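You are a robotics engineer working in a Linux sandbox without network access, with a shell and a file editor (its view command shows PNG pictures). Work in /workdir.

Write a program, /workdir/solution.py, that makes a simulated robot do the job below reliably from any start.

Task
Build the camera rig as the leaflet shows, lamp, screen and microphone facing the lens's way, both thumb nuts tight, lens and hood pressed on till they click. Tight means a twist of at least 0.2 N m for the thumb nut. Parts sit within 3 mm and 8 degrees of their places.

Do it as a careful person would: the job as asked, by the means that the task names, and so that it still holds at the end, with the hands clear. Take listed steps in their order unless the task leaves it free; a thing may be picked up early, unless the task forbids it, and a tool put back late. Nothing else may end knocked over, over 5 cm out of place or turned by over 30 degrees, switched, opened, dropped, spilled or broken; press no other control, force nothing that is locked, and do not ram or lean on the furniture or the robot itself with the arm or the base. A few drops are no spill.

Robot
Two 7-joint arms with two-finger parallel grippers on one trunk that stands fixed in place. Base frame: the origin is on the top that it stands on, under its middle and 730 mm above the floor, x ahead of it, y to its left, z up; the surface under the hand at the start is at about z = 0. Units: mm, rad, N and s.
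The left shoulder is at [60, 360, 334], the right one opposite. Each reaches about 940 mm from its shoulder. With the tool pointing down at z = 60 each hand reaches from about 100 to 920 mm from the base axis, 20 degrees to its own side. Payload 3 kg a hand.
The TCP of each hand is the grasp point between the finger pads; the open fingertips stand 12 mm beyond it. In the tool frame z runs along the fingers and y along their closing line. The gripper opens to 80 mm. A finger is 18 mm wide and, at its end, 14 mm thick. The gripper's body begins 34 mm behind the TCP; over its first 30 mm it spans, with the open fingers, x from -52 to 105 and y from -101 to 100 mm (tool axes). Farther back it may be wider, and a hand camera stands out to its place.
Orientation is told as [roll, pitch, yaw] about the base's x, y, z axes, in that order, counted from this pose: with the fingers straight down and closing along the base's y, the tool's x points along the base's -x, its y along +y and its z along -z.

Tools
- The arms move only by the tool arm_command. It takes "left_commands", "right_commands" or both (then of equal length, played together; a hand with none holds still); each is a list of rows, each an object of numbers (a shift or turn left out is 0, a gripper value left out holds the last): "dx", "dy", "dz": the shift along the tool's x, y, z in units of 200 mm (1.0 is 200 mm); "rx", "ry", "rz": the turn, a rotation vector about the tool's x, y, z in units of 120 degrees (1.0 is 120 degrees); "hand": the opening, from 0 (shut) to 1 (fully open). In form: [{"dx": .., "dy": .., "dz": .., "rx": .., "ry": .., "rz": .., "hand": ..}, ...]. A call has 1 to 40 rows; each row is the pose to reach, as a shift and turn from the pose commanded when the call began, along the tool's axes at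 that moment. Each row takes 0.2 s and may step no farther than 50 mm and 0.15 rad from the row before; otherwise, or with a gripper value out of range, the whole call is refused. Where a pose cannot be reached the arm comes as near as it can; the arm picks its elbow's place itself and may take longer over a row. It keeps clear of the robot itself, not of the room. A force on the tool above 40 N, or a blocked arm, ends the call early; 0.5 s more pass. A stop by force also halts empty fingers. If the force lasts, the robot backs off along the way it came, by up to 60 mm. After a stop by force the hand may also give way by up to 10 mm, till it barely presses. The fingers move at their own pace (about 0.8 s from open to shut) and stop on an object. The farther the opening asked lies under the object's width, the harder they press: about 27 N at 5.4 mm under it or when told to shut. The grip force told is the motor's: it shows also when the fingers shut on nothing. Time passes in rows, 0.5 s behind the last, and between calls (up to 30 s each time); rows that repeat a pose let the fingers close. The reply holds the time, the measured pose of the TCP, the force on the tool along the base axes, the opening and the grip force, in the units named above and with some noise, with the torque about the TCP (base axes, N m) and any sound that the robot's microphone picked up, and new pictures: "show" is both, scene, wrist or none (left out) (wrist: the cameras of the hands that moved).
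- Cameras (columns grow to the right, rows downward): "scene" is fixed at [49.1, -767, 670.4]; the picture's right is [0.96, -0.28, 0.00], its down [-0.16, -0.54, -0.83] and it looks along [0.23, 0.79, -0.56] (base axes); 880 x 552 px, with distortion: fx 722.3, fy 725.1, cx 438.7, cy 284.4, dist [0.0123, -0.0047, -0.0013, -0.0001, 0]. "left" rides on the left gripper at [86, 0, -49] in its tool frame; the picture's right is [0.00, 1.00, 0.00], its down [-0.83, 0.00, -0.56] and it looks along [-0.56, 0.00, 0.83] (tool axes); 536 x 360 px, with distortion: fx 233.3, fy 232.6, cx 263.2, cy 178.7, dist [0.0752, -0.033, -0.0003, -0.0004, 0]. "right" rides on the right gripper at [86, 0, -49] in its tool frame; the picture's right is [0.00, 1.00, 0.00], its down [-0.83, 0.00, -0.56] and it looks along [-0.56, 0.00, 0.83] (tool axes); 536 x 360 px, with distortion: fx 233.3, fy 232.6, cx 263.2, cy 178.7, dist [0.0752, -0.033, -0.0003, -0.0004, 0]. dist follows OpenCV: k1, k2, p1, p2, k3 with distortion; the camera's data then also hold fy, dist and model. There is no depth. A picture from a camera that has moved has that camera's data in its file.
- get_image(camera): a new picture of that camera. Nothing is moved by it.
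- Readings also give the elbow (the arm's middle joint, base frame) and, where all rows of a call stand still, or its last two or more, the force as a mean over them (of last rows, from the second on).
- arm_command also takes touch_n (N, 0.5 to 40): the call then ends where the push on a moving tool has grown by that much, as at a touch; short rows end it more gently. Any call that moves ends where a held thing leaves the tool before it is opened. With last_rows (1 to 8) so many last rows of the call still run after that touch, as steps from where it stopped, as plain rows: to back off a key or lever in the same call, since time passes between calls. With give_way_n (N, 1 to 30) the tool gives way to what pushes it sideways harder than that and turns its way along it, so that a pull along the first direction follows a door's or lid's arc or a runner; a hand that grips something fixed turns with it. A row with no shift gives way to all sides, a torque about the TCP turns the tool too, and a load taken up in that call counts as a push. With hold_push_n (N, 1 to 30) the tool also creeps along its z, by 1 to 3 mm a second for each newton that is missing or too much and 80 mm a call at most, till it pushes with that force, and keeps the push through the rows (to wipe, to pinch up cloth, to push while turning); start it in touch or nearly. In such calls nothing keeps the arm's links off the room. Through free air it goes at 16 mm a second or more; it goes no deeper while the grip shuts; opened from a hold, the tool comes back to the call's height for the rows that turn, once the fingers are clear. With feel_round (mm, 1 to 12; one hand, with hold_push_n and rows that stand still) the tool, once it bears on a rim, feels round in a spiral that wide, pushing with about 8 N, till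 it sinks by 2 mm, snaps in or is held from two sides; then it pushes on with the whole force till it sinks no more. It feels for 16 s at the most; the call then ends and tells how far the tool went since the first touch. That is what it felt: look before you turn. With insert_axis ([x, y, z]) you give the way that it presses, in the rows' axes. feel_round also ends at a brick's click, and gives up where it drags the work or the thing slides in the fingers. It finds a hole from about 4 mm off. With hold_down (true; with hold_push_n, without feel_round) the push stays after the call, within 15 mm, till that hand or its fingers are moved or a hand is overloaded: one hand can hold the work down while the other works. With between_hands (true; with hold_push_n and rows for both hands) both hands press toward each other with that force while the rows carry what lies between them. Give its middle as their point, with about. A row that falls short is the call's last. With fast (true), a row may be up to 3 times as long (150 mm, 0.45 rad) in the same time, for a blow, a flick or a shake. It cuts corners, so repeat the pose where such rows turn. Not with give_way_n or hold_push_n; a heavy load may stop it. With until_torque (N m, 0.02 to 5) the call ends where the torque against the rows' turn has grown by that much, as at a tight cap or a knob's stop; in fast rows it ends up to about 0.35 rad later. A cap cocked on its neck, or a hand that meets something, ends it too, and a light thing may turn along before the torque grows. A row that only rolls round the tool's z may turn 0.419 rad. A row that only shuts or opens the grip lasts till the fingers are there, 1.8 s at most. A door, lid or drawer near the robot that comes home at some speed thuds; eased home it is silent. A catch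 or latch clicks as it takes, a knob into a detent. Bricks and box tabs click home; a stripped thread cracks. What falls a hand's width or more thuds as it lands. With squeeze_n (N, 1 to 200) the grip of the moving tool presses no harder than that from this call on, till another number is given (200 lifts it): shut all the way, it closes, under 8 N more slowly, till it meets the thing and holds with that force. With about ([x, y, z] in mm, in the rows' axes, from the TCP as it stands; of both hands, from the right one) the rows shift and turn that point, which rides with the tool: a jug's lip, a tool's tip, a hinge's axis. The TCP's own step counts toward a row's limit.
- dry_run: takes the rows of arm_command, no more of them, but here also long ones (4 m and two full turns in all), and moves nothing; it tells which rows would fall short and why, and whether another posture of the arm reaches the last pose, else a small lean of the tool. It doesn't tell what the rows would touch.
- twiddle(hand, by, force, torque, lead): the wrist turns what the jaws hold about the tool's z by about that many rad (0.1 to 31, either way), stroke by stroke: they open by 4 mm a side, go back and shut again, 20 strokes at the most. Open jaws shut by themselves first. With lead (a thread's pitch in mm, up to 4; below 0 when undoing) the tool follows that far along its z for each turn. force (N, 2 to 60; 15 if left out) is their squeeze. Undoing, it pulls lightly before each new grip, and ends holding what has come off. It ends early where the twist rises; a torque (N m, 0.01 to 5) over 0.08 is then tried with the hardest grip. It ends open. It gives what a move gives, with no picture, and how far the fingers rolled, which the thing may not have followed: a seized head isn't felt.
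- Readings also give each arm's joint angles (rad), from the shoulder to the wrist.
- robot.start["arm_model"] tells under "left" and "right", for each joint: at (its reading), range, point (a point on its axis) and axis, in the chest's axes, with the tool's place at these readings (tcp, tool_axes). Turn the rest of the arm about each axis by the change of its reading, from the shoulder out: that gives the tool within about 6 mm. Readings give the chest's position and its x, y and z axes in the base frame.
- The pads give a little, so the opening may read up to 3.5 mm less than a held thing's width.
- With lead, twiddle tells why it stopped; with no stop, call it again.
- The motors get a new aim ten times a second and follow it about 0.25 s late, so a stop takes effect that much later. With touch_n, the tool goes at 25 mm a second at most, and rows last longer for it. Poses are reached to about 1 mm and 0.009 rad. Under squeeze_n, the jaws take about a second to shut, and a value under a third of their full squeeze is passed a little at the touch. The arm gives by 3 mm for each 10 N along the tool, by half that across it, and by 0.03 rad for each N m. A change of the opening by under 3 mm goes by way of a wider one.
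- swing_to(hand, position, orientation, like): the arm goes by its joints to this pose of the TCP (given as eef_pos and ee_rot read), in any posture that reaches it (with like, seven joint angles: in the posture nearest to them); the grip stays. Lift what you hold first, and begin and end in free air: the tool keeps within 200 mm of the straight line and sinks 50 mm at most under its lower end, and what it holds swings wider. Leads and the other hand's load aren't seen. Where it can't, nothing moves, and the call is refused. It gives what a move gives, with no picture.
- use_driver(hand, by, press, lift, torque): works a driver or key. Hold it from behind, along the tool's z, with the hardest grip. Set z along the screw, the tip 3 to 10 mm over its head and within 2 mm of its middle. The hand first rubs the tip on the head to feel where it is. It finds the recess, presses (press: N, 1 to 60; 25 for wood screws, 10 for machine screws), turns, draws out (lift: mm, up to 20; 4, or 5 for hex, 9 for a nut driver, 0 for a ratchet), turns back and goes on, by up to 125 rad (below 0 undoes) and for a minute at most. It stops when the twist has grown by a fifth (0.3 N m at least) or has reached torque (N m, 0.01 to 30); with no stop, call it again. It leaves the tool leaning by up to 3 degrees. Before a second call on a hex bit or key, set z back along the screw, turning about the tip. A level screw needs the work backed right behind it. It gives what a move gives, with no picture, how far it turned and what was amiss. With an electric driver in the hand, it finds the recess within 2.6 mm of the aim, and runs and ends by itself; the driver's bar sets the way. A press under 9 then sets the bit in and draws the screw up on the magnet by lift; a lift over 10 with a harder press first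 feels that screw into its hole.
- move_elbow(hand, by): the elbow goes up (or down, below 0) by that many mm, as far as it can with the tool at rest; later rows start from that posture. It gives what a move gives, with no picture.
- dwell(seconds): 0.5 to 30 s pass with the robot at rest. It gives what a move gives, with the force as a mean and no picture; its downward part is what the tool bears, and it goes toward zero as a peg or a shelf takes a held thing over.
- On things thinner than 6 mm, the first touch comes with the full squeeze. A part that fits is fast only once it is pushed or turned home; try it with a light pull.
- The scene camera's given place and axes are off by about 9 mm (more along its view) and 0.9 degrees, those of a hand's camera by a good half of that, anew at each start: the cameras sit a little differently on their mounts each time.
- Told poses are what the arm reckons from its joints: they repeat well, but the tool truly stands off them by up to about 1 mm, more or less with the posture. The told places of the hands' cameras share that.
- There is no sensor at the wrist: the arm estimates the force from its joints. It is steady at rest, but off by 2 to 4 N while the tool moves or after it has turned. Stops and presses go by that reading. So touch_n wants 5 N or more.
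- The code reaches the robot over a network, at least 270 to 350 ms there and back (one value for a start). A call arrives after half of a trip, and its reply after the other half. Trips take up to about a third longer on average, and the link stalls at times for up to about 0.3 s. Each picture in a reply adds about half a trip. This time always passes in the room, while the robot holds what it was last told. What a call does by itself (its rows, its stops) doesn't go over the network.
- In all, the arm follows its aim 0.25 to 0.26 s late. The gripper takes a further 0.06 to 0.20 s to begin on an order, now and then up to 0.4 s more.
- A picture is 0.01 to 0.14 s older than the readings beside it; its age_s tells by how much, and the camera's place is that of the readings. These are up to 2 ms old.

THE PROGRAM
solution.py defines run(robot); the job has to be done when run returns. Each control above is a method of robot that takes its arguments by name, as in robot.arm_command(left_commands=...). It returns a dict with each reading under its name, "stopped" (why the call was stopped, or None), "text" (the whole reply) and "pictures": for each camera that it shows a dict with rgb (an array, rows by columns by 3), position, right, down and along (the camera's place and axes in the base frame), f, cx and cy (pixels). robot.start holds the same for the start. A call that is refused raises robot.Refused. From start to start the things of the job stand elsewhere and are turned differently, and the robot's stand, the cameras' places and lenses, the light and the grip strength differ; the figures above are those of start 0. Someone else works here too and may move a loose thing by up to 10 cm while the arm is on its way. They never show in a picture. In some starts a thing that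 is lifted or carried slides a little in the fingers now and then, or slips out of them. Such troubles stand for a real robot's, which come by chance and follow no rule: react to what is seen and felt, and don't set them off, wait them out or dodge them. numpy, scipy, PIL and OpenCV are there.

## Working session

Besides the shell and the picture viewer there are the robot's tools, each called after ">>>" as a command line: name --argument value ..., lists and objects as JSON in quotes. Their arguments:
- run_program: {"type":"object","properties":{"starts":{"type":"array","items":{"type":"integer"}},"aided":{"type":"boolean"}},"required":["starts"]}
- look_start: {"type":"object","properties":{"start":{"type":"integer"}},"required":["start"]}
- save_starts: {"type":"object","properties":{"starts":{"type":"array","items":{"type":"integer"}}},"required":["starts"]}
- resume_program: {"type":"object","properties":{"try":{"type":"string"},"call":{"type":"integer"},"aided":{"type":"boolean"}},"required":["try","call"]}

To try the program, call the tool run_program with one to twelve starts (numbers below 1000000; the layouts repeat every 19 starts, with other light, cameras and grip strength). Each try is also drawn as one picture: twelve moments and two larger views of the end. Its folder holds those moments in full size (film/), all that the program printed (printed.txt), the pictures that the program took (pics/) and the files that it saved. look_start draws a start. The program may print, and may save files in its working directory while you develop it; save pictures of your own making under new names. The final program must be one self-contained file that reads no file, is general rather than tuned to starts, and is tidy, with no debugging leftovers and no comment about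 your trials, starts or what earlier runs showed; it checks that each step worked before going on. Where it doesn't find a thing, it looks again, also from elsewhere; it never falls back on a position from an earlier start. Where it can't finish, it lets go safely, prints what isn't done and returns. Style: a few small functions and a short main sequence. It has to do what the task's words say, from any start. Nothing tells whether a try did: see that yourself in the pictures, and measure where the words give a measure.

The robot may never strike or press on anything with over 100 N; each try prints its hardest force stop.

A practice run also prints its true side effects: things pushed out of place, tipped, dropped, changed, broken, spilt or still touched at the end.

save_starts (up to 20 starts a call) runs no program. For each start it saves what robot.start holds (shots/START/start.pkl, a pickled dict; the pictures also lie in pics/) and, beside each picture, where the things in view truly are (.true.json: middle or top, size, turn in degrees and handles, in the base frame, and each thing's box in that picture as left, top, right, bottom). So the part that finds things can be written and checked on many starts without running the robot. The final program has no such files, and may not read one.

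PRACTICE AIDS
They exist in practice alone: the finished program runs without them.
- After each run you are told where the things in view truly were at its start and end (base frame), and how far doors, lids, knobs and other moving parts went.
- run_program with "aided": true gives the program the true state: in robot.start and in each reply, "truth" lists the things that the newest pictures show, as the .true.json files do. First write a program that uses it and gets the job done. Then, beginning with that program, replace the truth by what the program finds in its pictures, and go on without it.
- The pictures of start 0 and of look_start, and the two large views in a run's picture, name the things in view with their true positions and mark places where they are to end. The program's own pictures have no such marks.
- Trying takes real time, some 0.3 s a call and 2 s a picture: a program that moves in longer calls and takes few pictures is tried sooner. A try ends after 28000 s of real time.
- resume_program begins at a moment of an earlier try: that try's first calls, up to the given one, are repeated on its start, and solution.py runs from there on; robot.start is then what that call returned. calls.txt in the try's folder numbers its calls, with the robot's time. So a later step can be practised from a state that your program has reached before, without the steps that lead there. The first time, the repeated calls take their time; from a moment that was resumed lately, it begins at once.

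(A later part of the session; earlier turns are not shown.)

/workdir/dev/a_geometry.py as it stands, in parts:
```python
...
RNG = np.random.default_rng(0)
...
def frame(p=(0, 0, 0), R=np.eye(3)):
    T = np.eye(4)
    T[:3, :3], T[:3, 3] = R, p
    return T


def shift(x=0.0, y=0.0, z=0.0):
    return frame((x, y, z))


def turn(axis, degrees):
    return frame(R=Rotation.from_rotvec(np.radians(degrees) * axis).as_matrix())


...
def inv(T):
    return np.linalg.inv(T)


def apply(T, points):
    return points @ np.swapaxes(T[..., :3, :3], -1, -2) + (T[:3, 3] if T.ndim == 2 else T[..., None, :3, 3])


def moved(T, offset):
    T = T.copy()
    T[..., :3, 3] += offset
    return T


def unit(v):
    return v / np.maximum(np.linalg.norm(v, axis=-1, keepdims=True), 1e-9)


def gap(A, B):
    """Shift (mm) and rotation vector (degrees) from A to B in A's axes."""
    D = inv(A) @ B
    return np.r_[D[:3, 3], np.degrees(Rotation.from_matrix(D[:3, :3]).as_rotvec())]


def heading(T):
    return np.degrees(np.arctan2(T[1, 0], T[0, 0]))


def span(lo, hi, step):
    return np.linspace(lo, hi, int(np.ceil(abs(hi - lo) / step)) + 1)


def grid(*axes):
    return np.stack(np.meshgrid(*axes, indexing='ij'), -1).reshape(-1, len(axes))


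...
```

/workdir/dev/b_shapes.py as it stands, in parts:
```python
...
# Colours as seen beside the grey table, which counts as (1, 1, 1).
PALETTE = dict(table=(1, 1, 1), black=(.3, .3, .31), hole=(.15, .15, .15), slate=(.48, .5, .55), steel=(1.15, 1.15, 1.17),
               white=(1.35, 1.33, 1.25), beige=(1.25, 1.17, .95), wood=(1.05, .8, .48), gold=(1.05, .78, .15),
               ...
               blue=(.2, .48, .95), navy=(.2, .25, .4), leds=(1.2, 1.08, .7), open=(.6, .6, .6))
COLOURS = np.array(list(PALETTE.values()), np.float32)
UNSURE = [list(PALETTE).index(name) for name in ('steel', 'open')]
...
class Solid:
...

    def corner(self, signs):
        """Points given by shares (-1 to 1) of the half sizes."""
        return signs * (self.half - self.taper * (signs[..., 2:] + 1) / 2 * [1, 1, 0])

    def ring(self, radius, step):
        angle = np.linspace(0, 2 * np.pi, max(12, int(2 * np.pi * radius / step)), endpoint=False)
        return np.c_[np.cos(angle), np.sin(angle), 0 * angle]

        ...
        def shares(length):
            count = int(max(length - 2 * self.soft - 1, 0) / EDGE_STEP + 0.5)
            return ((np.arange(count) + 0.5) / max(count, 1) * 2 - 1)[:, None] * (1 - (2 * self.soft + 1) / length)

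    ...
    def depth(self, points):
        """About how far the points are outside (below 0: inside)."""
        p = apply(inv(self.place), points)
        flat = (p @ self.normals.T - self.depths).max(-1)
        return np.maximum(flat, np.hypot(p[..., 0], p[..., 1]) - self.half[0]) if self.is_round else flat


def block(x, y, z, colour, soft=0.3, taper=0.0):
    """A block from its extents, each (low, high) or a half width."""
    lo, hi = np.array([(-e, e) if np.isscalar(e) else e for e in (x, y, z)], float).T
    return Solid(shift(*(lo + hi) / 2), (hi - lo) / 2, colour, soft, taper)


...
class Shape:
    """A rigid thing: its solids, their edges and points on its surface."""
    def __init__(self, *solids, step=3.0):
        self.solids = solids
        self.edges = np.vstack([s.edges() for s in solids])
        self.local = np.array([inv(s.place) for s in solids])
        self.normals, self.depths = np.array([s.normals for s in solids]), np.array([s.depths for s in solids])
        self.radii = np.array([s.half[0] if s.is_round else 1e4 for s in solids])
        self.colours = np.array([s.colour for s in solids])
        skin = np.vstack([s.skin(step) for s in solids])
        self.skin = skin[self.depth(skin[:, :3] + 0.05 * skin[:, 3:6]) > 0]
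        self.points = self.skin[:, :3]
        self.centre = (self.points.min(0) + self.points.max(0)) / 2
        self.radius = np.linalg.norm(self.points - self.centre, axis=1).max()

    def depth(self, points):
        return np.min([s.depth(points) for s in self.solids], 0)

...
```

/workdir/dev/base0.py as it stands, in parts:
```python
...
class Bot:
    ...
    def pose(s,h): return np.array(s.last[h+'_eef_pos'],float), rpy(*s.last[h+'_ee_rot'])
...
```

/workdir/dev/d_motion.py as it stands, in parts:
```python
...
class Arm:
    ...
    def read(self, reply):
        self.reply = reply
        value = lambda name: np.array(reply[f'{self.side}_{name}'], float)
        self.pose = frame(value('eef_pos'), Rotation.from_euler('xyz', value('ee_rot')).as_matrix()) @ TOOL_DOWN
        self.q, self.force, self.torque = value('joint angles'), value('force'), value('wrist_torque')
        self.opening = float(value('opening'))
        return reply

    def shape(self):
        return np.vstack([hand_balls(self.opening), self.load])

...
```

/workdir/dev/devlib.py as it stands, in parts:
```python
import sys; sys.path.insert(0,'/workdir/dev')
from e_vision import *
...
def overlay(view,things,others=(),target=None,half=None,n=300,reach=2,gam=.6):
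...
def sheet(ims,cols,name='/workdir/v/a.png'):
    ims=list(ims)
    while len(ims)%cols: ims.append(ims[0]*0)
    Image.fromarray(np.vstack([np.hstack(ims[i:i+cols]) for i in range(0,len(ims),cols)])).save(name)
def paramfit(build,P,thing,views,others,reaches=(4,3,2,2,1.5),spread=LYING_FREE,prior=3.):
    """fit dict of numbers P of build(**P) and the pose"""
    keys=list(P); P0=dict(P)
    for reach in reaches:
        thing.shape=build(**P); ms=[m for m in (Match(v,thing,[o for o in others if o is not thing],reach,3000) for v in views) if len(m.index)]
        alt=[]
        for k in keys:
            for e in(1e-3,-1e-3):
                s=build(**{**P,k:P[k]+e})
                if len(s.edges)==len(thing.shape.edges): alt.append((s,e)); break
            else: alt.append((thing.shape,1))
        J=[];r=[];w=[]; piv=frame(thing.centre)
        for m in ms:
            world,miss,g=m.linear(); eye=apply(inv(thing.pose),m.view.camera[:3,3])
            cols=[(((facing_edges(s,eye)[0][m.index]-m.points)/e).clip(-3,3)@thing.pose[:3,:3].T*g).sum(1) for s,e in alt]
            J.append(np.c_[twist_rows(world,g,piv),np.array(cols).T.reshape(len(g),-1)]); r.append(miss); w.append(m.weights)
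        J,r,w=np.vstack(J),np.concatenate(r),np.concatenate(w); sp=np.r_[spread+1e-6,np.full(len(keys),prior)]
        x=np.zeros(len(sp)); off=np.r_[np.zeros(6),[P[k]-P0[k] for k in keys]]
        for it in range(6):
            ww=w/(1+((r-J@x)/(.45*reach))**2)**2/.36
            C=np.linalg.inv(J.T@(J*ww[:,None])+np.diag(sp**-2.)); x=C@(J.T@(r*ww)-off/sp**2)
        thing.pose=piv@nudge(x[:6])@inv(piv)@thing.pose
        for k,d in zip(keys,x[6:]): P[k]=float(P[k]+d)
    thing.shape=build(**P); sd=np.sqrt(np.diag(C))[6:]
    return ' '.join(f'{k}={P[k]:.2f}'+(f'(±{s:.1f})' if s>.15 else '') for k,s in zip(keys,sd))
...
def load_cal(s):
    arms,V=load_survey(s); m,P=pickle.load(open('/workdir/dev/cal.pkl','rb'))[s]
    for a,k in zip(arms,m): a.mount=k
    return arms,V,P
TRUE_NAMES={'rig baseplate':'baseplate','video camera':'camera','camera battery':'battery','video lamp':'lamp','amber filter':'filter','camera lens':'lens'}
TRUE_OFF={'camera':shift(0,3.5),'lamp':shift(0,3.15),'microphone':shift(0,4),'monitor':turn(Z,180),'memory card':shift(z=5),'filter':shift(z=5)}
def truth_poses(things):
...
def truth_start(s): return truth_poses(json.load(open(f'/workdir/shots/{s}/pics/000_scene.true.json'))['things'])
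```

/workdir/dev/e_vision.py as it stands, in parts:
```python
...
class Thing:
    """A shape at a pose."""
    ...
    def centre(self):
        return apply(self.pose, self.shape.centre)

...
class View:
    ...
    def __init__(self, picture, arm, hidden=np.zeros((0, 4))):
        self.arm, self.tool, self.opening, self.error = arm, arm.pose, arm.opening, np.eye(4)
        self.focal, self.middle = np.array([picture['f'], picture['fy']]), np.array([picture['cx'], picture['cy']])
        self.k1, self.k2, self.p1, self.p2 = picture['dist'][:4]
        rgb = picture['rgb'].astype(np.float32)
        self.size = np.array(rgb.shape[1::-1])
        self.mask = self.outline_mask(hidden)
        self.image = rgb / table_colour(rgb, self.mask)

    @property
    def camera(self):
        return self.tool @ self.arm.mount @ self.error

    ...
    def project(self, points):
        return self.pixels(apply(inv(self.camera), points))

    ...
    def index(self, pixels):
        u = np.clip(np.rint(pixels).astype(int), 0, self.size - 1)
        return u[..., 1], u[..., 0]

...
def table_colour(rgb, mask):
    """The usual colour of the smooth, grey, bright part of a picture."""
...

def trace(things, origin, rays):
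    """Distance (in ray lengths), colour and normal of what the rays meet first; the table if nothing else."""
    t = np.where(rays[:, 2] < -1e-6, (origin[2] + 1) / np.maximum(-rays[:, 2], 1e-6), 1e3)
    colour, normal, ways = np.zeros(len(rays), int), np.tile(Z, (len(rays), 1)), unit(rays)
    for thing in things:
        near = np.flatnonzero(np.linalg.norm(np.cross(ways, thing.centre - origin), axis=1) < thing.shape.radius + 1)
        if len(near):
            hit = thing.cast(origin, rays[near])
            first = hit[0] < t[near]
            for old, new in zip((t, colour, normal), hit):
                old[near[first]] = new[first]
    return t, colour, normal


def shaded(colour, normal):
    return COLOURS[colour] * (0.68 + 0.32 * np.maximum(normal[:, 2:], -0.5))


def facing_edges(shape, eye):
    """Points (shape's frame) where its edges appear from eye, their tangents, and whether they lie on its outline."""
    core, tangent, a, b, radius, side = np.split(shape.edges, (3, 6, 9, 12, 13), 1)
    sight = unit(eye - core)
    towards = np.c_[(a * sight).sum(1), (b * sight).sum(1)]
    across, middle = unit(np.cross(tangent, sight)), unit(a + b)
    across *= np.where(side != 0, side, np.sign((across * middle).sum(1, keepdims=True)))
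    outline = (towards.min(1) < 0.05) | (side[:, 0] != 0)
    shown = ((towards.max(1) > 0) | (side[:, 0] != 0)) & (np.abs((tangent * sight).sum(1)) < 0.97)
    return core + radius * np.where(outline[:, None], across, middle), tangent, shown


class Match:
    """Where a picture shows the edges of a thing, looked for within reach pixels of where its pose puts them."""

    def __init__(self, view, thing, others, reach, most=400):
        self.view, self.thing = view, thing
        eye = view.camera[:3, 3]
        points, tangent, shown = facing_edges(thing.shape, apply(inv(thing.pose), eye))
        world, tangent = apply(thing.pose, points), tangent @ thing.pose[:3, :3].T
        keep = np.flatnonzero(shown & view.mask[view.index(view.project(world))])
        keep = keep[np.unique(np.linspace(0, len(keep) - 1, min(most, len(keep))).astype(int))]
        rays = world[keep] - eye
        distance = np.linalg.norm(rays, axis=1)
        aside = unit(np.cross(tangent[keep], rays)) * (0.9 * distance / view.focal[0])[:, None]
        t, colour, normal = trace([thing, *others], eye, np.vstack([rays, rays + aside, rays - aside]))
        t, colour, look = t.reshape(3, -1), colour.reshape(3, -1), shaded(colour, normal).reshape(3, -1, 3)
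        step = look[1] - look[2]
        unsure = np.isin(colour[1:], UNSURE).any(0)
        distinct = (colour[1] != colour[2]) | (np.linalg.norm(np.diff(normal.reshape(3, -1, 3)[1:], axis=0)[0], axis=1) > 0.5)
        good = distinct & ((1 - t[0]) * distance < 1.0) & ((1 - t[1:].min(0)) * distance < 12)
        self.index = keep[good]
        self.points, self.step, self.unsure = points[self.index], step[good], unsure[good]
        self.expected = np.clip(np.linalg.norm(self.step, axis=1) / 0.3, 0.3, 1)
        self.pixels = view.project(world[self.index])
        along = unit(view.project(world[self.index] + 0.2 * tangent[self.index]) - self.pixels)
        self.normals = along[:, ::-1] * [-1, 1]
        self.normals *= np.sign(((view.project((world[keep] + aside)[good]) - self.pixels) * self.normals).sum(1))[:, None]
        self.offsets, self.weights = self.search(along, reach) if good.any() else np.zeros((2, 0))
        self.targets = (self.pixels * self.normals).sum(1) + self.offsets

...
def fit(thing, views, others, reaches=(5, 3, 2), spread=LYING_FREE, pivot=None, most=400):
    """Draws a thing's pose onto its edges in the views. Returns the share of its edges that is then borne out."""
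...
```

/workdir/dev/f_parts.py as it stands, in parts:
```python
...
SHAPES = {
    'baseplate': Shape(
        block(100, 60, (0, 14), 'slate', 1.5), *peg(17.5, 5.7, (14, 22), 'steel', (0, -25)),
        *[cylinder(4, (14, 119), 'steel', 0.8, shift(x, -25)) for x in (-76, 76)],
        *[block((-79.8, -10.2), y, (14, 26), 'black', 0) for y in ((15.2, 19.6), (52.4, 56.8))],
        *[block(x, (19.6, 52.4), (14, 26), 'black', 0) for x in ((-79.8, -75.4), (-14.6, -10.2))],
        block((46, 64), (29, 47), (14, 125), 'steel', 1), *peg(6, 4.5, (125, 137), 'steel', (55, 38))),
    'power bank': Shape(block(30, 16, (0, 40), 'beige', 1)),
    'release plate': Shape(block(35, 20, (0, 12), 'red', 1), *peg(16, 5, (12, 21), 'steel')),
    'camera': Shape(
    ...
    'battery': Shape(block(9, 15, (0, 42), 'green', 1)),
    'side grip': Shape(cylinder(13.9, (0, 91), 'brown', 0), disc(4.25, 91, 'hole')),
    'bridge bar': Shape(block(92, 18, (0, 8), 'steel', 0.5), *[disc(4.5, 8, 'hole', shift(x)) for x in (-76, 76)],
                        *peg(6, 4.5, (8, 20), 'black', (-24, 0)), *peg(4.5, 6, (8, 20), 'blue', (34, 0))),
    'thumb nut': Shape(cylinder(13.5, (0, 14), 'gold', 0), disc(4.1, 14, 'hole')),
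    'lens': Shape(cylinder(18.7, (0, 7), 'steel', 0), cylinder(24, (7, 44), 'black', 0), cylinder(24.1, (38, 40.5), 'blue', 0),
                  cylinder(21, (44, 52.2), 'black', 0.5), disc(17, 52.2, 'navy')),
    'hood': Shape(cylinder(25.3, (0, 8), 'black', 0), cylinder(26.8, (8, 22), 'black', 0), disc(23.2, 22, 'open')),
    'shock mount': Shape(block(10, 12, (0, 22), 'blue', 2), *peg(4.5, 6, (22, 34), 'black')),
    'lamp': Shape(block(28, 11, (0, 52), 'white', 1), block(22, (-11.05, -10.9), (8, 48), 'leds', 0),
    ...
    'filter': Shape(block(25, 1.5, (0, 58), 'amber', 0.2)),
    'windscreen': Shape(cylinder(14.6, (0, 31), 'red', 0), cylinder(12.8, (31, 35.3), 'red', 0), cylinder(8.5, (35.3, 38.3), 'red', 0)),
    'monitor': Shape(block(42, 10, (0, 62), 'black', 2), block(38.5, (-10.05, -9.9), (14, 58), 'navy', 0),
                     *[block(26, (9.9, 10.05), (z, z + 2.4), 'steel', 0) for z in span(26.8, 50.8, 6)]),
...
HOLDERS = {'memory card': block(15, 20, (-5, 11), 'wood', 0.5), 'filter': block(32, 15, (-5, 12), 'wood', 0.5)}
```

```bash
cd /workdir/dev; python - <<'E'
s=open('b_shapes.py').read()
a=s.index('PALETTE ='); b=s.index('COLOURS =')
s=s[:a]+'''PALETTE = dict(table=(.92, .92, .92), black=(.35, .35, .37), hole=(.15, .15, .16), slate=(.47, .48, .52), steel=(1.25, 1.25, 1.28),
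               white=(1.38, 1.37, 1.35), beige=(1.25, 1.19, 1.05), wood=(1.0, .82, .61), gold=(1.2, 1.0, .5), amber=(1.45, .88, .32),
               red=(.98, .36, .32), brown=(.67, .5, .43), green=(.45, .84, .58), blue=(.43, .6, .96), screen=(.44, .5, .63),
               glass=(.07, .09, .2), leds=(1.3, 1.2, 1.0), open=(.6, .6, .6))
'''+s[b:]
open('b_shapes.py','w').write(s)
s=open('f_parts.py').read()
s=s.replace("52.2, 'navy'","52.2, 'glass'").replace("(14, 58), 'navy'","(14, 58), 'screen'")
open('f_parts.py','w').write(s)
s=open('e_vision.py').read()
s=s.replace("(0.68 + 0.32 * np.maximum(normal[:, 2:], -0.5))","(0.54 + 0.46 * np.maximum(normal[..., 2:], -0.5))")
a=s.index('def facing_edges'); b=s.index('class Match')
s=s[:a]+'''def facing_edges(edges, eye):
    """Where a shape's edges appear from eye (both in its frame), their tangents, and whether they face it."""
    core, tangent, a, b, radius, side = np.split(edges, (3, 6, 9, 12, 13), 1)
    sight = unit(eye - core)
    towards = (a * sight).sum(-1), (b * sight).sum(-1)
    across, middle = unit(np.cross(tangent, sight)), unit(a + b)
    across *= np.where(side != 0, side, np.sign((across * middle).sum(-1, keepdims=True)))
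    outline = (np.minimum(*towards) < 0.05) | (side[:, 0] != 0)
    shown = ((np.maximum(*towards) > 0) | (side[:, 0] != 0)) & (np.abs((tangent * sight).sum(-1)) < 0.97)
    return core + radius * np.where(outline[..., None], across, middle), tangent, shown


'''+s[b:]
s=s.replace("facing_edges(thing.shape, apply","facing_edges(thing.shape.edges, apply")
s=s.replace('''        self.image = rgb / table_colour(rgb, self.mask)
''','''        self.image = rgb / table_colour(rgb, self.mask)
        self.tones = tones(cv2.GaussianBlur(self.image, (0, 0), 0.7))
        self.slant, calm = edge_slant(self.tones)
        self.bare = calm * likeness(self.tones, tones(COLOURS[0]))
''')
s=s.replace('''def trace(things''','''def tones(rgb):
    """Brightness and two hues on a log scale."""
    return np.log(np.maximum(rgb, 0) + 0.05) @ np.array([[1 / 3, 1, 0], [1 / 3, -1, -1], [1 / 3, 0, 1]], np.float32)


def likeness(seen, expected):
    """From 0 to 1, how well tones agree; light and gloss may pale or deepen a hue."""
    size = np.hypot(expected[..., 1], expected[..., 2]) + 1e-6
    d = seen - expected
    along = (d[..., 1] * expected[..., 1] + d[..., 2] * expected[..., 2]) / size
    across = np.maximum(d[..., 1] ** 2 + d[..., 2] ** 2 - along ** 2, 0)
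    return np.exp(-0.5 * ((d[..., 0] / 0.4) ** 2 + (along / (0.055 + 0.42 * size)) ** 2 + across / (0.055 + 0.15 * size) ** 2))


def edge_slant(image):
    """For each pixel the doubled angle of the edges near it, as long as they are clear, and how calm it is there."""
    gx, gy = (ndimage.gaussian_filter(image, (0.9, 0.9, 0), order=order) for order in ((0, 1, 0), (1, 0, 0)))
    xx, xy, yy = (cv2.GaussianBlur((a * b).sum(2), (0, 0), 1.0) for a, b in ((gx, gx), (gx, gy), (gy, gy)))
    total = xx + yy + 0.035 ** 2
    return np.stack([yy - xx, -2 * xy], -1) / total[..., None], 0.035 ** 2 / total


def trace(things''')
open('e_vision.py','w').write(s)
s=open('devlib.py').read()
s=s.replace("facing_edges(s,eye)","facing_edges(s.edges,eye)")
open('devlib.py','w').write(s)
E
cat > h_find.py <<'E'
from f_parts import *
# ---------------------------------------------------------------- finding the parts


def some(rows, count):
    return rows[RNG.permutation(len(rows))[:count]]


def unexplained(view, things):
    """Which pixels of a view show none of the things."""
    mask = view.mask.astype(np.uint8)
    for thing in things:
        for solid in thing.shape.solids:
            c = apply(inv(view.camera) @ thing.pose, solid.hull)
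            if c[:, 2].min() > 5:
                cv2.fillConvexPoly(mask, cv2.convexHull(np.rint(view.pixels(c)).astype(np.int32)), 0)
    return mask > 0


def colour_scores(shape, poses, views, masks):
    """How much the shape's core, which stays put as it turns, looks like the shape at each pose."""
    skin = apply(poses[0] - frame(poses[0, :3, 3], np.zeros((3, 3))), shape.points)
    middle = np.hypot(skin[:, 0], skin[:, 1]) <= np.ptp(skin[:, :2], axis=0).min() / 2 + 0.5
    core = some(skin[middle & (shape.skin[:, 6] != UNSURE[1])], 10)
    colours = np.flatnonzero(np.bincount(shape.skin[:, 6].astype(int)) > 0.04 * len(skin))
    total, count = np.zeros((2, len(poses)))
    for view, mask in zip(views, masks):
        like = np.max([likeness(view.tones, tones(shaded(c, up))) for c in colours for up in (X, Z)], 0)
        near = np.flatnonzero(view.mask[view.index(view.project(poses[:, :3, 3] + core.mean(0)))])
        at = view.index(view.project(poses[near, None, :3, 3] + core))
        total[near] += (mask * (like - view.bare))[at].mean(1)
        count[near] += view.mask[at].mean(1)
    return total / (count + 0.3)


def pose_scores(shape, poses, views, masks):
    """How well edges and colours bear out the shape at each pose."""
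    edges, skin = some(shape.edges, 70), some(shape.skin[(shape.skin[:, 6] != UNSURE[1]) & (shape.skin[:, 3:6] @ poses[0, 2, :3] > -0.5)], 50)
    expected = tones(shaded(skin[:, 6].astype(int), skin[:, 3:6] @ poses[0, :3, :3].T))
    sums = np.zeros((4, len(poses)))
    for view, mask in zip(views, masks):
        near = np.flatnonzero(view.mask[view.index(view.project(apply(poses, shape.centre[None])[:, 0]))])
        T = inv(view.camera) @ poses[near]
        eye = inv(T)[:, None, :3, 3]
        points, tangent, shown = facing_edges(edges, eye)
        pixels = view.pixels(apply(T, points))
        way, at = unit(view.pixels(apply(T, points + tangent)) - pixels), view.index(pixels)
        slant = view.slant[at]
        agree = slant[..., 0] * (way[..., 0] ** 2 - way[..., 1] ** 2) + 2 * slant[..., 1] * way[..., 0] * way[..., 1]
        sums[:2, near] += [(agree * shown * mask[at]).sum(1), (shown * view.mask[at]).sum(1)]
        at, shown = view.index(view.pixels(apply(T, skin[:, :3]))), (unit(eye - skin[:, :3]) * skin[:, 3:6]).sum(-1) > 0.15
        like = likeness(view.tones[at], expected) - 0.5 * view.bare[at]
        sums[2:, near] += [(like * shown * mask[at]).sum(1), (shown * view.mask[at]).sum(1)]
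    return sums[0] / (sums[1] + 10) + 0.6 * sums[2] / (sums[3] + 8)


def colour_match(thing, views, others):
    """How well each colour of a thing is borne out where the views should show it."""
    skin = thing.shape.skin[thing.shape.skin[:, 6] != UNSURE[1]]
    skin = np.vstack([skin[skin[:, 6] == c][::1 + (skin[:, 6] == c).sum() // 120] for c in np.unique(skin[:, 6])])
    world, normals, colours = apply(thing.pose, skin[:, :3]), skin[:, 3:6] @ thing.pose[:3, :3].T, skin[:, 6].astype(int)
    total, count = np.zeros((2, len(COLOURS)))
    for view in views:
        eye, at = view.camera[:3, 3], view.index(view.project(world))
        t, first, _ = trace([thing, *others], eye, world - eye)
        shown = view.mask[at] & (t > 0.995) & (first == colours) & ((unit(eye - world) * normals).sum(1) > 0.2)
        total += np.bincount(colours, shown * likeness(view.tones[at], tones(shaded(colours, normals))), len(total))
        count += np.bincount(colours, shown, len(total))
    weight = np.minimum(count, 60) ** 0.5
    return (weight * total / (count + 1e-6)).sum() / (weight.sum() + 1e-6)


def showing(views, thing, most=7):
    """The nearest views that have the thing in them."""
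    return sorted((v for v in views if v.mask[v.index(v.project(thing.centre))]), key=lambda v: np.linalg.norm(v.camera[:3, 3] - thing.centre))[:most]


def settle(thing, views, others):
    """Fits a roughly placed thing, either way round, and returns how well it is then borne out."""
    views, tried = showing(views, thing), []
    start = thing.pose
    for half_turn in (0, 180) if thing.name in ONE_WAY else (0,):
        thing.pose = start @ turn(Z, half_turn)
        support = fit(thing, views, others, (5, 3, 2), most=120)
        tried.append((support + 0.6 * colour_match(thing, views, others), thing.pose))
    belief, thing.pose = max(tried, key=lambda t: t[0])
    return belief


def find(name, shape, rest, spots, views, others):
    """The likeliest place, near one of the spots, of a shape that lies as rest puts it, and how well it is borne out."""
    masks = [unexplained(view, others) for view in views]
    for other in others:
        spots = spots[other.shape.depth(apply(inv(other.pose), spots + [0, 0, 6])) > 6]
    poses = moved(np.tile(rest, (len(spots), 1, 1)), spots)
    upright = abs(rest[2, 2]) > 0.99 and name in ROUND
    yaws = [0] if upright else span(0, 360, np.clip(300 / shape.radius, 4, 15))[1:]
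    spots = spots[np.argsort(-colour_scores(shape, poses, views, masks))[:2500 if upright else 250]]
    poses = np.concatenate([moved(np.tile(turn(Z, yaw) @ rest, (len(spots), 1, 1)), spots) for yaw in yaws])
    scores = np.concatenate([pose_scores(shape, poses[i:i + 3000], views, masks) for i in range(0, len(poses), 3000)])
    best, top = (0.0, None), scores.max()
    for _ in range(5):
        k = scores.argmax()
        if scores[k] < 0.7 * top:
            break
        thing = Thing(name, shape, poses[k])
        best = max(best, (settle(thing, views, others), thing), key=lambda b: b[0])
        alike = np.abs(poses[:, :2, :2] * poses[k, :2, :2]).sum((1, 2)) > 0
        scores[alike & (np.linalg.norm(poses[:, :3, 3] - poses[k, :3, 3], axis=1) < 12)] = -1
    return best
E
cat >> f_parts.py <<'E'
ROUND = ('side grip', 'thumb nut', 'lens', 'hood', 'windscreen')
ONE_WAY = ('baseplate', 'camera', 'bridge bar', 'lamp', 'microphone', 'monitor')
E
python - <<'E'
s=open('/workdir/dev/b_shapes.py').read()
s=s.replace('''
    def corner(self''','''        rim = self.ring(half[0], 8) if is_round else grid((-1, 1), (-1, 1), (0,))
        self.hull = apply(place, self.corner(np.vstack([rim + Z, rim - Z])))

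    def corner(self''',1)
open('/workdir/dev/b_shapes.py','w').write(s)
E
cat > /tmp/f1.py <<'E'
import sys; sys.path.insert(0,'/workdir/dev')
from devlib import *
from h_find import *
np.set_printoptions(precision=2,suppress=True,linewidth=170)
SH={k:Shape(*s.solids,HOLDERS[k]) if k in HOLDERS else s for k,s in SHAPES.items()}
ORDER=['baseplate','camera','release plate','filter','memory card','bridge bar','side grip','side grip','battery','power bank','shock mount','thumb nut','thumb nut','windscreen','lens','monitor','hood','lamp','microphone']
for s in map(int,sys.argv[1:]):
    arms,V,P=load_cal(s); truth=truth_start(s); found=[]; t0=time.time()
    spots=grid(span(60,740,4),span(-520,720,4),(0,))
    lo,hi=np.percentile(P[(P[:,2]>30)&(P[:,1]>(-100 if s==15 else -300))][:,1],(1,99)); fx=np.median((P[:,0]-P[:,2]*.577)[P[:,2]>30])
    spots=spots[~((spots[:,0]>fx)&(spots[:,1]>lo)&(spots[:,1]<hi))&(spots[:,1]<hi+270)]
    line=[]
    for n in ORDER:
        t1=time.time(); b,t=find(n,SH[n],shift(z=5*(n in HOLDERS)),spots,V,found); found.append(t)
        g=sorted((gap(T,t.pose) for m,T in truth if m==n),key=lambda g:np.hypot(*g[:2]))
        ok='?' if not g else ''
        if g:
            d=np.hypot(*g[0][:2]); a=0 if n in ROUND else abs(g[0][5]) if n in ONE_WAY else min(abs(g[0][5]),180-abs(g[0][5]))
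            if d>2.5 or a>3: ok='?' if n=='thumb nut' and d>25 else f' BAD({d:.0f},{a:.0f})'
        line.append(f'{n[-5:]} {b:.2f}{ok}')
    print(s,round(time.time()-t0),' '.join(line),flush=True)
    pickle.dump([(t.name,t.pose) for t in found],open(f'/tmp/found{s}.pkl','wb'))
E
export OMP_NUM_THREADS=1 OPENBLAS_NUM_THREADS=1; python /tmp/f1.py 0 & python /tmp/f1.py 9; wait
```

```text
9 79 plate 1.14 amera 1.11 plate 0.60 BAD(545,78) ilter 1.16  card 0.97 e bar 0.68 BAD(67,180)  grip 0.99  grip 1.02 ttery 0.44 BAD(763,68)  bank 1.24 mount 0.96 b nut 0.98 b nut 0.95 creen 1.11 lens 0.93? nitor 1.00 hood 0.88? lamp 1.16? phone 0.58 BAD(398,19)
0 82 plate 1.03 amera 1.06 plate 0.96? ilter 1.00  card 0.91 e bar 0.61 BAD(36,179)  grip 0.98  grip 0.93 ttery 1.14  bank 1.31 mount 0.95 b nut 0.93 b nut 0.82 creen 1.09 lens 0.97? nitor 0.86 hood 1.02? lamp 1.00 phone 0.63 BAD(227,133)
```

```bash
cd /workdir/dev; cat > /tmp/f2.py <<'E'
import sys; sys.path.insert(0,'/workdir/dev')
from devlib import *
from h_find import *
SH={k:Shape(*s.solids,HOLDERS[k]) if k in HOLDERS else s for k,s in SHAPES.items()}
s=9
arms,V,P=load_cal(s); truth=truth_start(s)
spots=grid(span(60,740,4),span(-520,420,4),(0,))
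ims=[]
masks=[v.mask for v in V]
for n,T in truth:
    if n not in('release plate','bridge bar','battery','microphone'): continue
    poses=moved(np.tile(np.eye(4),(len(spots),1,1)),spots); t0=time.time()
    c=colour_scores(SH[n],poses,V,masks); k=np.argmin(np.linalg.norm(spots-T[:3,3],axis=1)); t1=time.time()
    print(n,c[k],(c>c[k]).sum(),c.max(),t1-t0, pose_scores(SH[n],np.tile(T,(3000,1,1)),V,masks)[0],time.time()-t1)
    im=cv2.resize(np.clip(c.reshape(171,-1)[::-1,::-1]*127+128,0,255).astype(np.uint8),None,fx=2,fy=2); ims.append(np.dstack([im]*3))
sheet(ims,2,'/workdir/v/b.png')
sheet([np.dstack([(v.bare*255).astype(np.uint8)]*3) for v in V[1:4]+V[10:13]],3)
E
export OMP_NUM_THREADS=1 OPENBLAS_NUM_THREADS=1; python /tmp/f2.py
```

```text
release plate 0.4694369319744503 1330 0.6992511802104923 1.0496678352355957 0.9776969765824197 1.0166983604431152
battery 0.1616218102121508 12 0.1940470356949884 0.7114887237548828 0.38959116776457026 1.3615984916687012
bridge bar 0.5108453682948799 3182 0.7697681370431724 1.0353665351867676 1.0104615346797583 1.0652120113372803
microphone 0.7528477231304366 44 0.7945458764441605 0.876013994216919 0.18648905004677285 0.9491498470306396
```

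View /workdir/v/a.png

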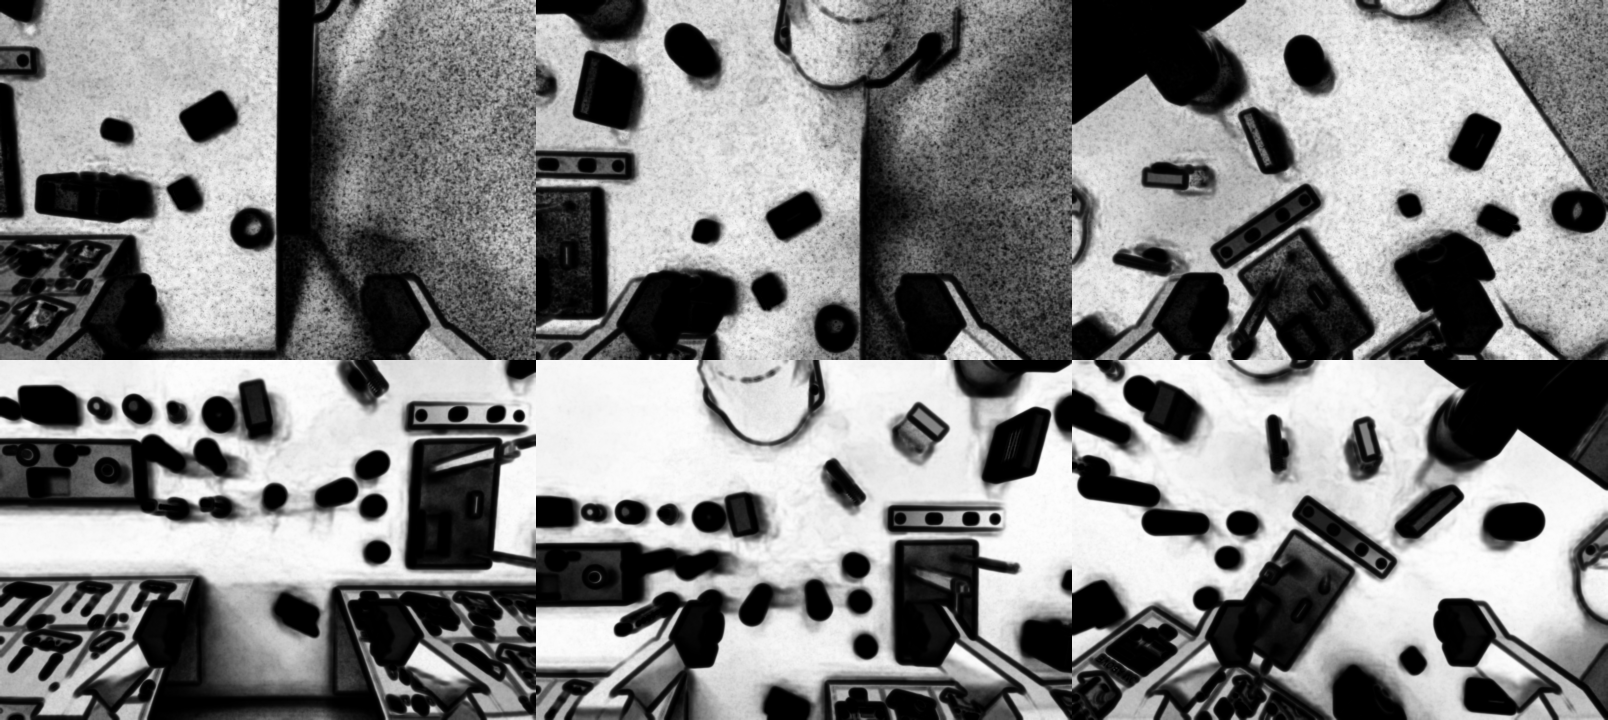

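View /workdir/v/b.png

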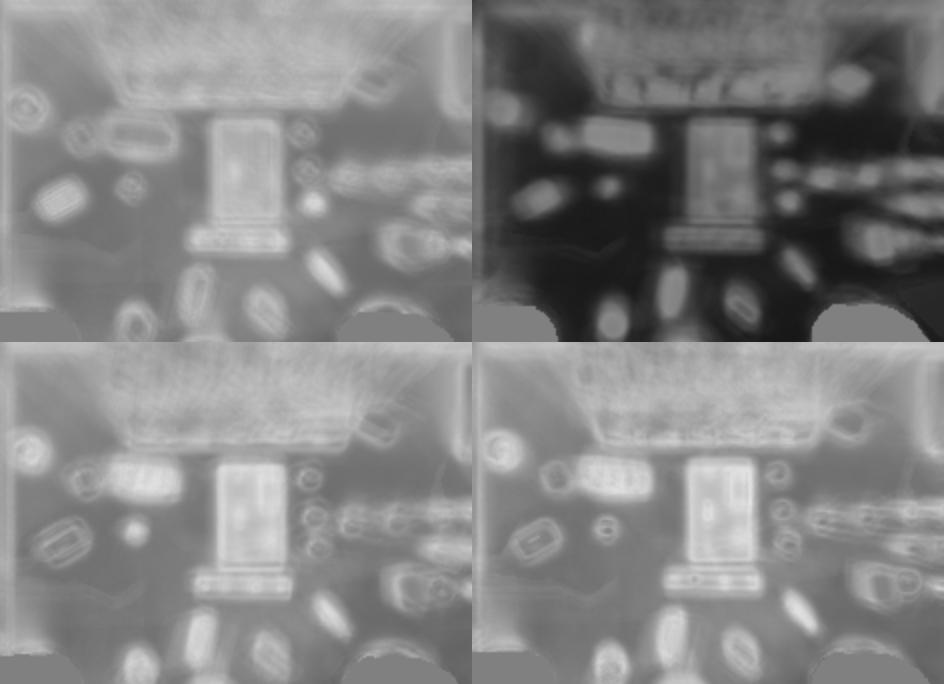

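```bash
cd /workdir/dev; python - <<'E'
s=open('h_find.py').read()
a=s.index('def colour_scores'); b=s.index('def pose_scores')
s=s[:a]+'''class Votes:
    """For each cell of the space over a part of the table, the share of the views that show each colour there."""

    def __init__(self, views, known, low, high, colours=len(COLOURS), height=95):
        self.axes = [np.arange(a, b, CELL) for a, b in zip((*low, 0), (*high, height))]
        self.size = np.array([len(axis) for axis in self.axes])
        self.cells = grid(*self.axes).astype(np.float32).reshape(-1, self.size[2], 3)
        total, self.count = np.zeros((*self.cells.shape[:2], colours), np.uint16), np.zeros(self.cells.shape[:2], np.uint8)
        for view in views:
            mask = unexplained(view, known)
            looks = [view.bare] + [likeness(view.tones, tones(0.85 * colour)) for colour in COLOURS[1:colours]]
            near = np.flatnonzero(view.mask[view.index(view.project(self.cells[:, ::8]))].any(1))
            at = view.index(view.project(self.cells[near]))
            total[near] += np.stack([(255 * look * mask).astype(np.uint8) for look in looks], -1)[at]
            self.count[near] += mask[at]
        self.shares = total / (255 * (self.count[..., None] + np.float32(0.5)))

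    def poses(self, shape, rest, yaws, others, most=900):
        """The poses that the votes favour: the shape's colours within it, the bare table round it."""
        skin = shape.skin[shape.skin[:, 6] != UNSURE[1]]
        skin = np.c_[apply(rest, skin[:, :3] - 1.5 * skin[:, 3:6]), skin[:, 6]]
        skin = some(skin[skin[:, 2] < self.axes[2][-1]], 60)
        ways = unit(grid(span(-1, 1, 0.5), span(-1, 1, 0.5), (0,)))[[0, 1, 2, 3, 4, 5, 9, 10, 14, 15, 19, 20, 21, 22, 23, 24]]
        outline = apply(rest, shape.points)
        rim = outline[(outline @ ways.T).argmax(0)] * [1, 1, 0] + 9 * ways + outline[:, 2].max() / 2 * Z * (outline[:, 2].max() < 95)
        samples = np.vstack([skin, skin * [1, 1, 1, 0], np.c_[rim, np.zeros(len(rim))]])
        weights = np.r_[np.full(len(skin), 1 / len(skin)), np.full(len(skin), -1 / len(skin)), np.full(len(rim), 0.8 / len(rim))]
        middle = int(np.clip(apply(rest, shape.centre)[2] / CELL, 1, 4))
        columns = np.flatnonzero((self.shares[:, middle, 0] < 0.7) & (self.count[:, middle] > 0))
        for other in others:
            columns = columns[other.shape.depth(apply(inv(other.pose), self.cells[columns, 2])) > 5]
        strides, flat = np.array([self.size[1] * self.size[2], self.size[2], 1]) * len(COLOURS), self.shares.ravel()
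        scores = []
        for yaw in yaws:
            offsets = np.rint(apply(turn(Z, yaw), samples[:, :3]) / CELL).astype(int) @ strides + samples[:, 3].astype(int)
            scores.append(flat.take(columns[:, None] * strides[1] + offsets, mode='clip') @ weights.astype(np.float32))
        k, column = np.unravel_index(np.argsort(-np.ravel(scores))[:most], (len(yaws), len(columns)))
        return moved(np.array([turn(Z, yaw) @ rest for yaw in yaws])[k], self.cells[columns[column], 0])


'''+s[b:]
a=s.index('def find(')
s=s[:a]+'''def find(name, shape, rest, votes, views, others):
    """The likeliest place of a shape that lies as rest puts it: how well it is borne out, and the thing."""
    yaws = [0] if abs(rest[2, 2]) > 0.99 and name in ROUND else span(0, 360, np.clip(250 / shape.radius, 3, 12))[1:]
    poses = votes.poses(shape, rest, yaws, others)
    scores = pose_scores(shape, poses, views, [unexplained(view, others) for view in views])
    best, top = (0.0, None), scores.max()
    for _ in range(5):
        k = scores.argmax()
        if scores[k] < 0.7 * top or best[0] > 1:
            break
        thing = Thing(name, shape, poses[k])
        best = max(best, (settle(thing, views, others), thing), key=lambda b: b[0])
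        scores[np.linalg.norm(poses[:, :3, 3] - poses[k, :3, 3], axis=1) < 10] = -1
    return best
'''
s=s.replace("finding the parts\n","finding the parts\n\nCELL = 4.0\n")
open('h_find.py','w').write(s)
E
cat >> g_survey.py <<'E'


LEAFLET = Shape(block((0, 1), 210, (0, 297), 'white', 0), step=6)


def find_leaflets(spots):
    """The leaflets, largest patch of print first: sheets that lean back by 30 degrees."""
    spots, found = spots[(spots[:, 2] > 20) & (spots[:, 2] < 260) & (spots[:, 0] > 300)], []
    while len(spots) > 25 and len(found) < 2:
        best = np.zeros(len(spots), bool)
        for yaw in span(-25, 25, 0.5):
            lean = turn(Z, yaw) @ turn(Y, 30)
            local = spots @ lean[:3, :3]
            depth = np.argmax(np.convolve(np.bincount(np.clip(local[:, 0], 0, 900).astype(int)), np.ones(5), 'same')) + 0.5
            flat = np.abs(local[:, 0] - depth) < 3
            side = np.sort(local[flat, 1])
            runs = np.split(side, np.flatnonzero(np.diff(side) > 70) + 1)
            run = max(runs, key=len)
            flat &= (local[:, 1] >= run[0]) & (local[:, 1] <= run[-1])
            if flat.sum() > best.sum():
                left, right = run[-1] + 14, run[0] - 14
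                middle = (left + right) / 2 if left - right > 380 else left - 210 if abs(left) < abs(right) else right + 210
                best, pose = flat, turn(Z, yaw) @ shift(depth / np.cos(np.radians(30)), middle) @ turn(Y, 30)
        if best.sum() < 25:
            break
        found.append(Thing('leaflet', LEAFLET, pose))
        spots = spots[np.abs(apply(inv(pose), spots)[:, 1]) > 240]
    return found
E
cat > /tmp/f1.py <<'E'
import sys; sys.path.insert(0,'/workdir/dev')
from devlib import *
from h_find import *
from g_survey import *
np.set_printoptions(precision=2,suppress=True,linewidth=170)
SH={k:Shape(*s.solids,HOLDERS[k]) if k in HOLDERS else s for k,s in SHAPES.items()}
ORDER=['baseplate','camera','release plate','filter','memory card','bridge bar','side grip','side grip','battery','power bank','shock mount','thumb nut','thumb nut','windscreen','lens','monitor','hood','lamp','microphone']
def run(s):
    arms,V,P=load_cal(s); truth=truth_start(s); t0=time.time()
    found=find_leaflets(P); L=found[0].pose; 
    line=[str([(t.pose[:2,3].round(),heading(t.pose).round(1).item()) for t in found])]
    votes=Votes(V,found,(40,L[1,3]-520),(L[0,3]+220,L[1,3]+500)); line.append(f'[{time.time()-t0:.0f}s]')
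    for n in ORDER:
        t1=time.time(); b,t=find(n,SH[n],shift(z=5*(n in HOLDERS)),votes,V,found)
        if t is None: line.append(n+' NONE'); continue
        found.append(t)
        g=sorted((gap(T,t.pose) for m,T in truth if m==n),key=lambda g:np.hypot(*g[:2]))
        ok='?' if not g else ''
        if g:
            d=np.hypot(*g[0][:2]); a=0 if n in ROUND else abs(g[0][5]) if n in ONE_WAY else min(abs(g[0][5]),180-abs(g[0][5]))
            if d>2.5 or a>3: ok='?' if n=='thumb nut' and d>25 else f' BAD({d:.0f},{a:.0f})'
        if b<.85 or 'BAD' in ok: line.append(f'{n} {b:.2f}{ok}')
    print(s,round(time.time()-t0),' '.join(line),flush=True)
    pickle.dump([(t.name,t.pose) for t in found],open(f'/tmp/found{s}.pkl','wb'))
if __name__=='__main__':
    for s in map(int,sys.argv[1:]): run(s)
E
export OMP_NUM_THREADS=1 OPENBLAS_NUM_THREADS=1; python /tmp/f1.py 0 1 2 3 4 5 6 7 8 & python /tmp/f1.py 9 10 11 12 13 14 15 16 17 18; wait
```

```text
0 39 [(array([535.,  53.]), 0.0)] [3s] thumb nut 0.82 monitor 0.83 lamp 0.85 BAD(2,3) microphone 0.54 BAD(22,88)Traceback (most recent call last):
  File "/tmp/f1.py", line 26, in <module>
    for s in map(int,sys.argv[1:]): run(s)
                                    ~~~^^^
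  File "/tmp/f1.py", line 10, in run
    found=find_leaflets(P); L=found[0].pose;
  File "/workdir/dev/g_survey.py", line 62, in find_leaflets
    flat &= (local[:, 1] >= run[0]) & (local[:, 1] <= run[-1])
                            ~~~^^^
IndexError: index 0 is out of bounds for axis 0 with size 0
Traceback (most recent call last):
  File "/tmp/f1.py", line 26, in <module>
    for s in map(int,sys.argv[1:]): run(s)
                                    ~~~^^^
  File "/tmp/f1.py", line 10, in run
    found=find_leaflets(P); L=found[0].pose;
  File "/workdir/dev/g_survey.py", line 62, in find_leaflets
    flat &= (local[:, 1] >= run[0]) & (local[:, 1] <= run[-1])
                            ~~~^^^
IndexError: index 0 is out of bounds for axis 0 with size 0
```

```bash
cd /workdir/dev; python - <<'E'
s=open('g_survey.py').read()
s=s.replace("            if flat.sum() > best.sum():","            if len(run) > best.sum():").replace("            flat &= (local[:, 1] >= run[0]) & (local[:, 1] <= run[-1])\n","")
s=s.replace("best, pose = flat, turn","best, pose = flat & np.isin(local[:, 1], run), turn")
open('g_survey.py','w').write(s)
s=open('b_shapes.py').read()
s=s.replace("""        self.local =""","""        self.main_edges = np.vstack([s.edges() for s in solids if s.half.min() > 1 or s is solids[0]])
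        self.local =""")
open('b_shapes.py','w').write(s)
s=open('h_find.py').read()
s=s.replace("some(shape.edges, 70)","some(shape.main_edges, 70)")
open('h_find.py','w').write(s)
E
export OMP_NUM_THREADS=1 OPENBLAS_NUM_THREADS=1; python -m cProfile -s tottime /tmp/f1.py 0 | head -24
```

```text
0 35 [(array([535.,  53.]), 0.0)] [3s] thumb nut 0.82
         4944709 function calls (4926461 primitive calls) in 37.887 seconds

   Ordered by: internal time

   ncalls  tottime  percall  cumtime  percall filename:lineno(function)
      873   14.567    0.017   14.567    0.017 {method 'take' of 'numpy.ndarray' objects}
       19    4.628    0.244   21.730    1.144 h_find.py:39(poses)
    67199    3.201    0.000    3.201    0.000 {method 'reduce' of 'numpy.ufunc' objects}
    21486    1.662    0.000    2.217    0.000 e_vision.py:45(pixels)
    45853    1.404    0.000    1.515    0.000 a_geometry.py:43(apply)
      921    1.108    0.001    1.108    0.001 e_vision.py:106(likeness)
       19    1.023    0.054    5.403    0.284 h_find.py:62(pose_scores)
     1107    0.847    0.001    2.383    0.002 e_vision.py:141(facing_edges)
        1    0.652    0.652    2.865    2.865 h_find.py:25(__init__)
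      107    0.596    0.006    0.596    0.006 {method 'argsort' of 'numpy.ndarray' objects}
    19818    0.497    0.000    1.311    0.000 numeric.py:1556(cross)
    49580    0.437    0.000    0.460    0.000 _methods.py:98(_clip)
     1822    0.415    0.000    0.513    0.000 b_shapes.py:112(cast)
      826    0.380    0.000    1.615    0.002 b_shapes.py:75(depth)
    22725    0.325    0.000    0.348    0.000 shape_base.py:380(stack)
    25388    0.299    0.000    0.559    0.000 _linalg.py:557(inv)
    11195    0.297    0.000    1.117    0.000 a_geometry.py:53(unit)
      837    0.283    0.000    0.283    0.000 {built-in method scipy.ndimage._nd_image.correlate1d}
```

```bash
cd /workdir/dev; python - <<'E'
s=open('h_find.py').read()
a=s.index('        strides, flat ='); b=s.index('        k, column = np.unravel')
s=s[:a]+'''        strides = np.array([self.size[1], 1, self.size[0] * self.size[1]])
        turns = np.array([turn(Z, yaw) for yaw in yaws])
        offsets = np.rint(apply(turns, samples[:, :3]) / CELL).astype(int) @ strides + samples[:, 3].astype(int) * self.size.prod()
        score = lambda rows: np.array([weights @ self.planes.take(row[:, None] + columns, mode='clip') for row in rows])
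        columns = np.sort(columns[np.argsort(-score(offsets[::4, :]).max(0))[:1500]])
        scores = score(offsets)
'''+s[b:]
s=s.replace('''        self.shares = total / (255 * (self.count[..., None] + np.float32(0.5)))
''','''        self.planes = (total / (255 * (self.count[..., None] + np.float32(0.5)))).T.copy()
''').replace("self.shares[:, middle, 0]","self.planes[0, middle]").replace("offsets[::4, :]","offsets[::4]")
open('h_find.py','w').write(s)
E
export OMP_NUM_THREADS=1 OPENBLAS_NUM_THREADS=1; python /tmp/f1.py 0 1 2 3 4 5 6 7 8 & python /tmp/f1.py 9 10 11 12 13 14 15 16 17 18; wait
```

```text
9 17 [(array([534., -45.]), 0.0)] [3s] battery 0.36 BAD(731,2) lamp 0.64? microphone 0.55 BAD(297,4)
0 18 [(array([535.,  53.]), 0.0)] [3s] thumb nut 0.82
10 14 [(array([527., -62.]), 0.0)] [3s] release plate 0.84 thumb nut 0.85? microphone 0.87 BAD(7,4)
1 13 [(array([534., -48.]), 0.0)] [2s] monitor 0.79 BAD(1,180)
2 14 [(array([533., -48.]), 0.0)] [3s] side grip 0.82 monitor 0.82? microphone 0.80 BAD(7,1)
11 16 [(array([469., -54.]), 0.0)] [2s] release plate 0.82 bridge bar 0.62 BAD(50,180) monitor 0.85 microphone 0.76 BAD(4,5)
3 19 [(array([530.,  55.]), -0.5)] [3s]
12 17 [(array([516.,  28.]), -1.5)] [3s] memory card 0.81 shock mount 0.91 BAD(1,3)
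13 19 [(array([533., -54.]), 0.0)] [3s] battery 1.16 BAD(1,3) thumb nut 0.84 thumb nut 0.78? microphone 0.82 BAD(6,2)
4 20 [(array([534.,  62.]), 0.0)] [3s] release plate 0.81 side grip 0.73
14 17 [(array([534., -44.]), 0.0)] [3s] microphone 0.55 BAD(10,23)
5 19 [(array([534.,  -5.]), 0.0)] [3s]
15 20 [(array([515., 268.]), -5.5), (array([ 514., -402.]), 0.5)] [3s] bridge bar 0.32 BAD(320,144) thumb nut 0.82 thumb nut 0.74? lamp 0.53 BAD(363,176) microphone 0.55 BAD(299,43)
6 18 [(array([533.,  44.]), 0.0)] [3s]
16 17 [(array([512.,  39.]), 0.0)] [3s]
7 19 [(array([534., -48.]), -0.5)] [3s] microphone 0.76 BAD(3,5)
17 18 [(array([518.,  58.]), -1.0)] [3s]
8 18 [(array([484., -27.]), 0.0)] [3s] memory card 0.84
18 16 [(array([534.,  51.]), 0.0)] [3s]
```

```bash
cd /workdir/dev; cat > /tmp/f3.py <<'E'
import sys; sys.path.insert(0,'/tmp')
from f1 import *
ims=[]
for a in sys.argv[1:]:
    s,n=a.split(':'); s=int(s); n=[k for k in SH if k.startswith(n)][0]
    arms,V,P=load_cal(s); F=[Thing(m,SH.get(m,LEAFLET),T) for m,T in pickle.load(open(f'/tmp/found{s}.pkl','rb'))]
    T=dict(truth_start(s))[n]; got=[t for t in F if t.name==n][0]; others=[t for t in F if t is not got]; masks=[unexplained(v,others) for v in V]
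    t=Thing(n,SH[n],T); ps=pose_scores(SH[n],np.array([T,got.pose]),V,masks); vs=showing(V,t)
    sup=fit(t,vs,others,(3,2)); print(s,n,'pose scores true/got',ps,'support',round(sup,2),round(colour_match(t,vs,others),2),'got',round(fit(got,vs,others,(2,)),2),round(colour_match(got,vs,others),2))
    ims+=[overlay(v,[t],others,n=230) for v in vs[:7]]+[np.zeros((230,230,3),np.uint8)]*(7-len(vs))
sheet(ims,7)
E
export OMP_NUM_THREADS=1 OPENBLAS_NUM_THREADS=1; python /tmp/f3.py 9:mic 14:mic 10:mic 15:lamp 15:bridge 1:mon 9:batt
```

```text
9 microphone pose scores true/got [0.04 0.28] support 0.67 0.53 got 0.33 0.37
14 microphone pose scores true/got [0.47 0.28] support 0.63 0.49 got 0.28 0.42
10 microphone pose scores true/got [0.37 0.28] support 0.66 0.55 got 0.59 0.5
15 lamp pose scores true/got [0.18 0.25] support 0.72 0.84 got 0.21 0.56
15 bridge bar pose scores true/got [0.64 0.2 ] support 0.73 0.41 got 0.2 0.22
1 monitor pose scores true/got [1.03 1.02] support 0.6 0.39 got 0.52 0.45
9 battery pose scores true/got [0.24 0.3 ] support 0.58 0.72 got 0.49 0.04
```

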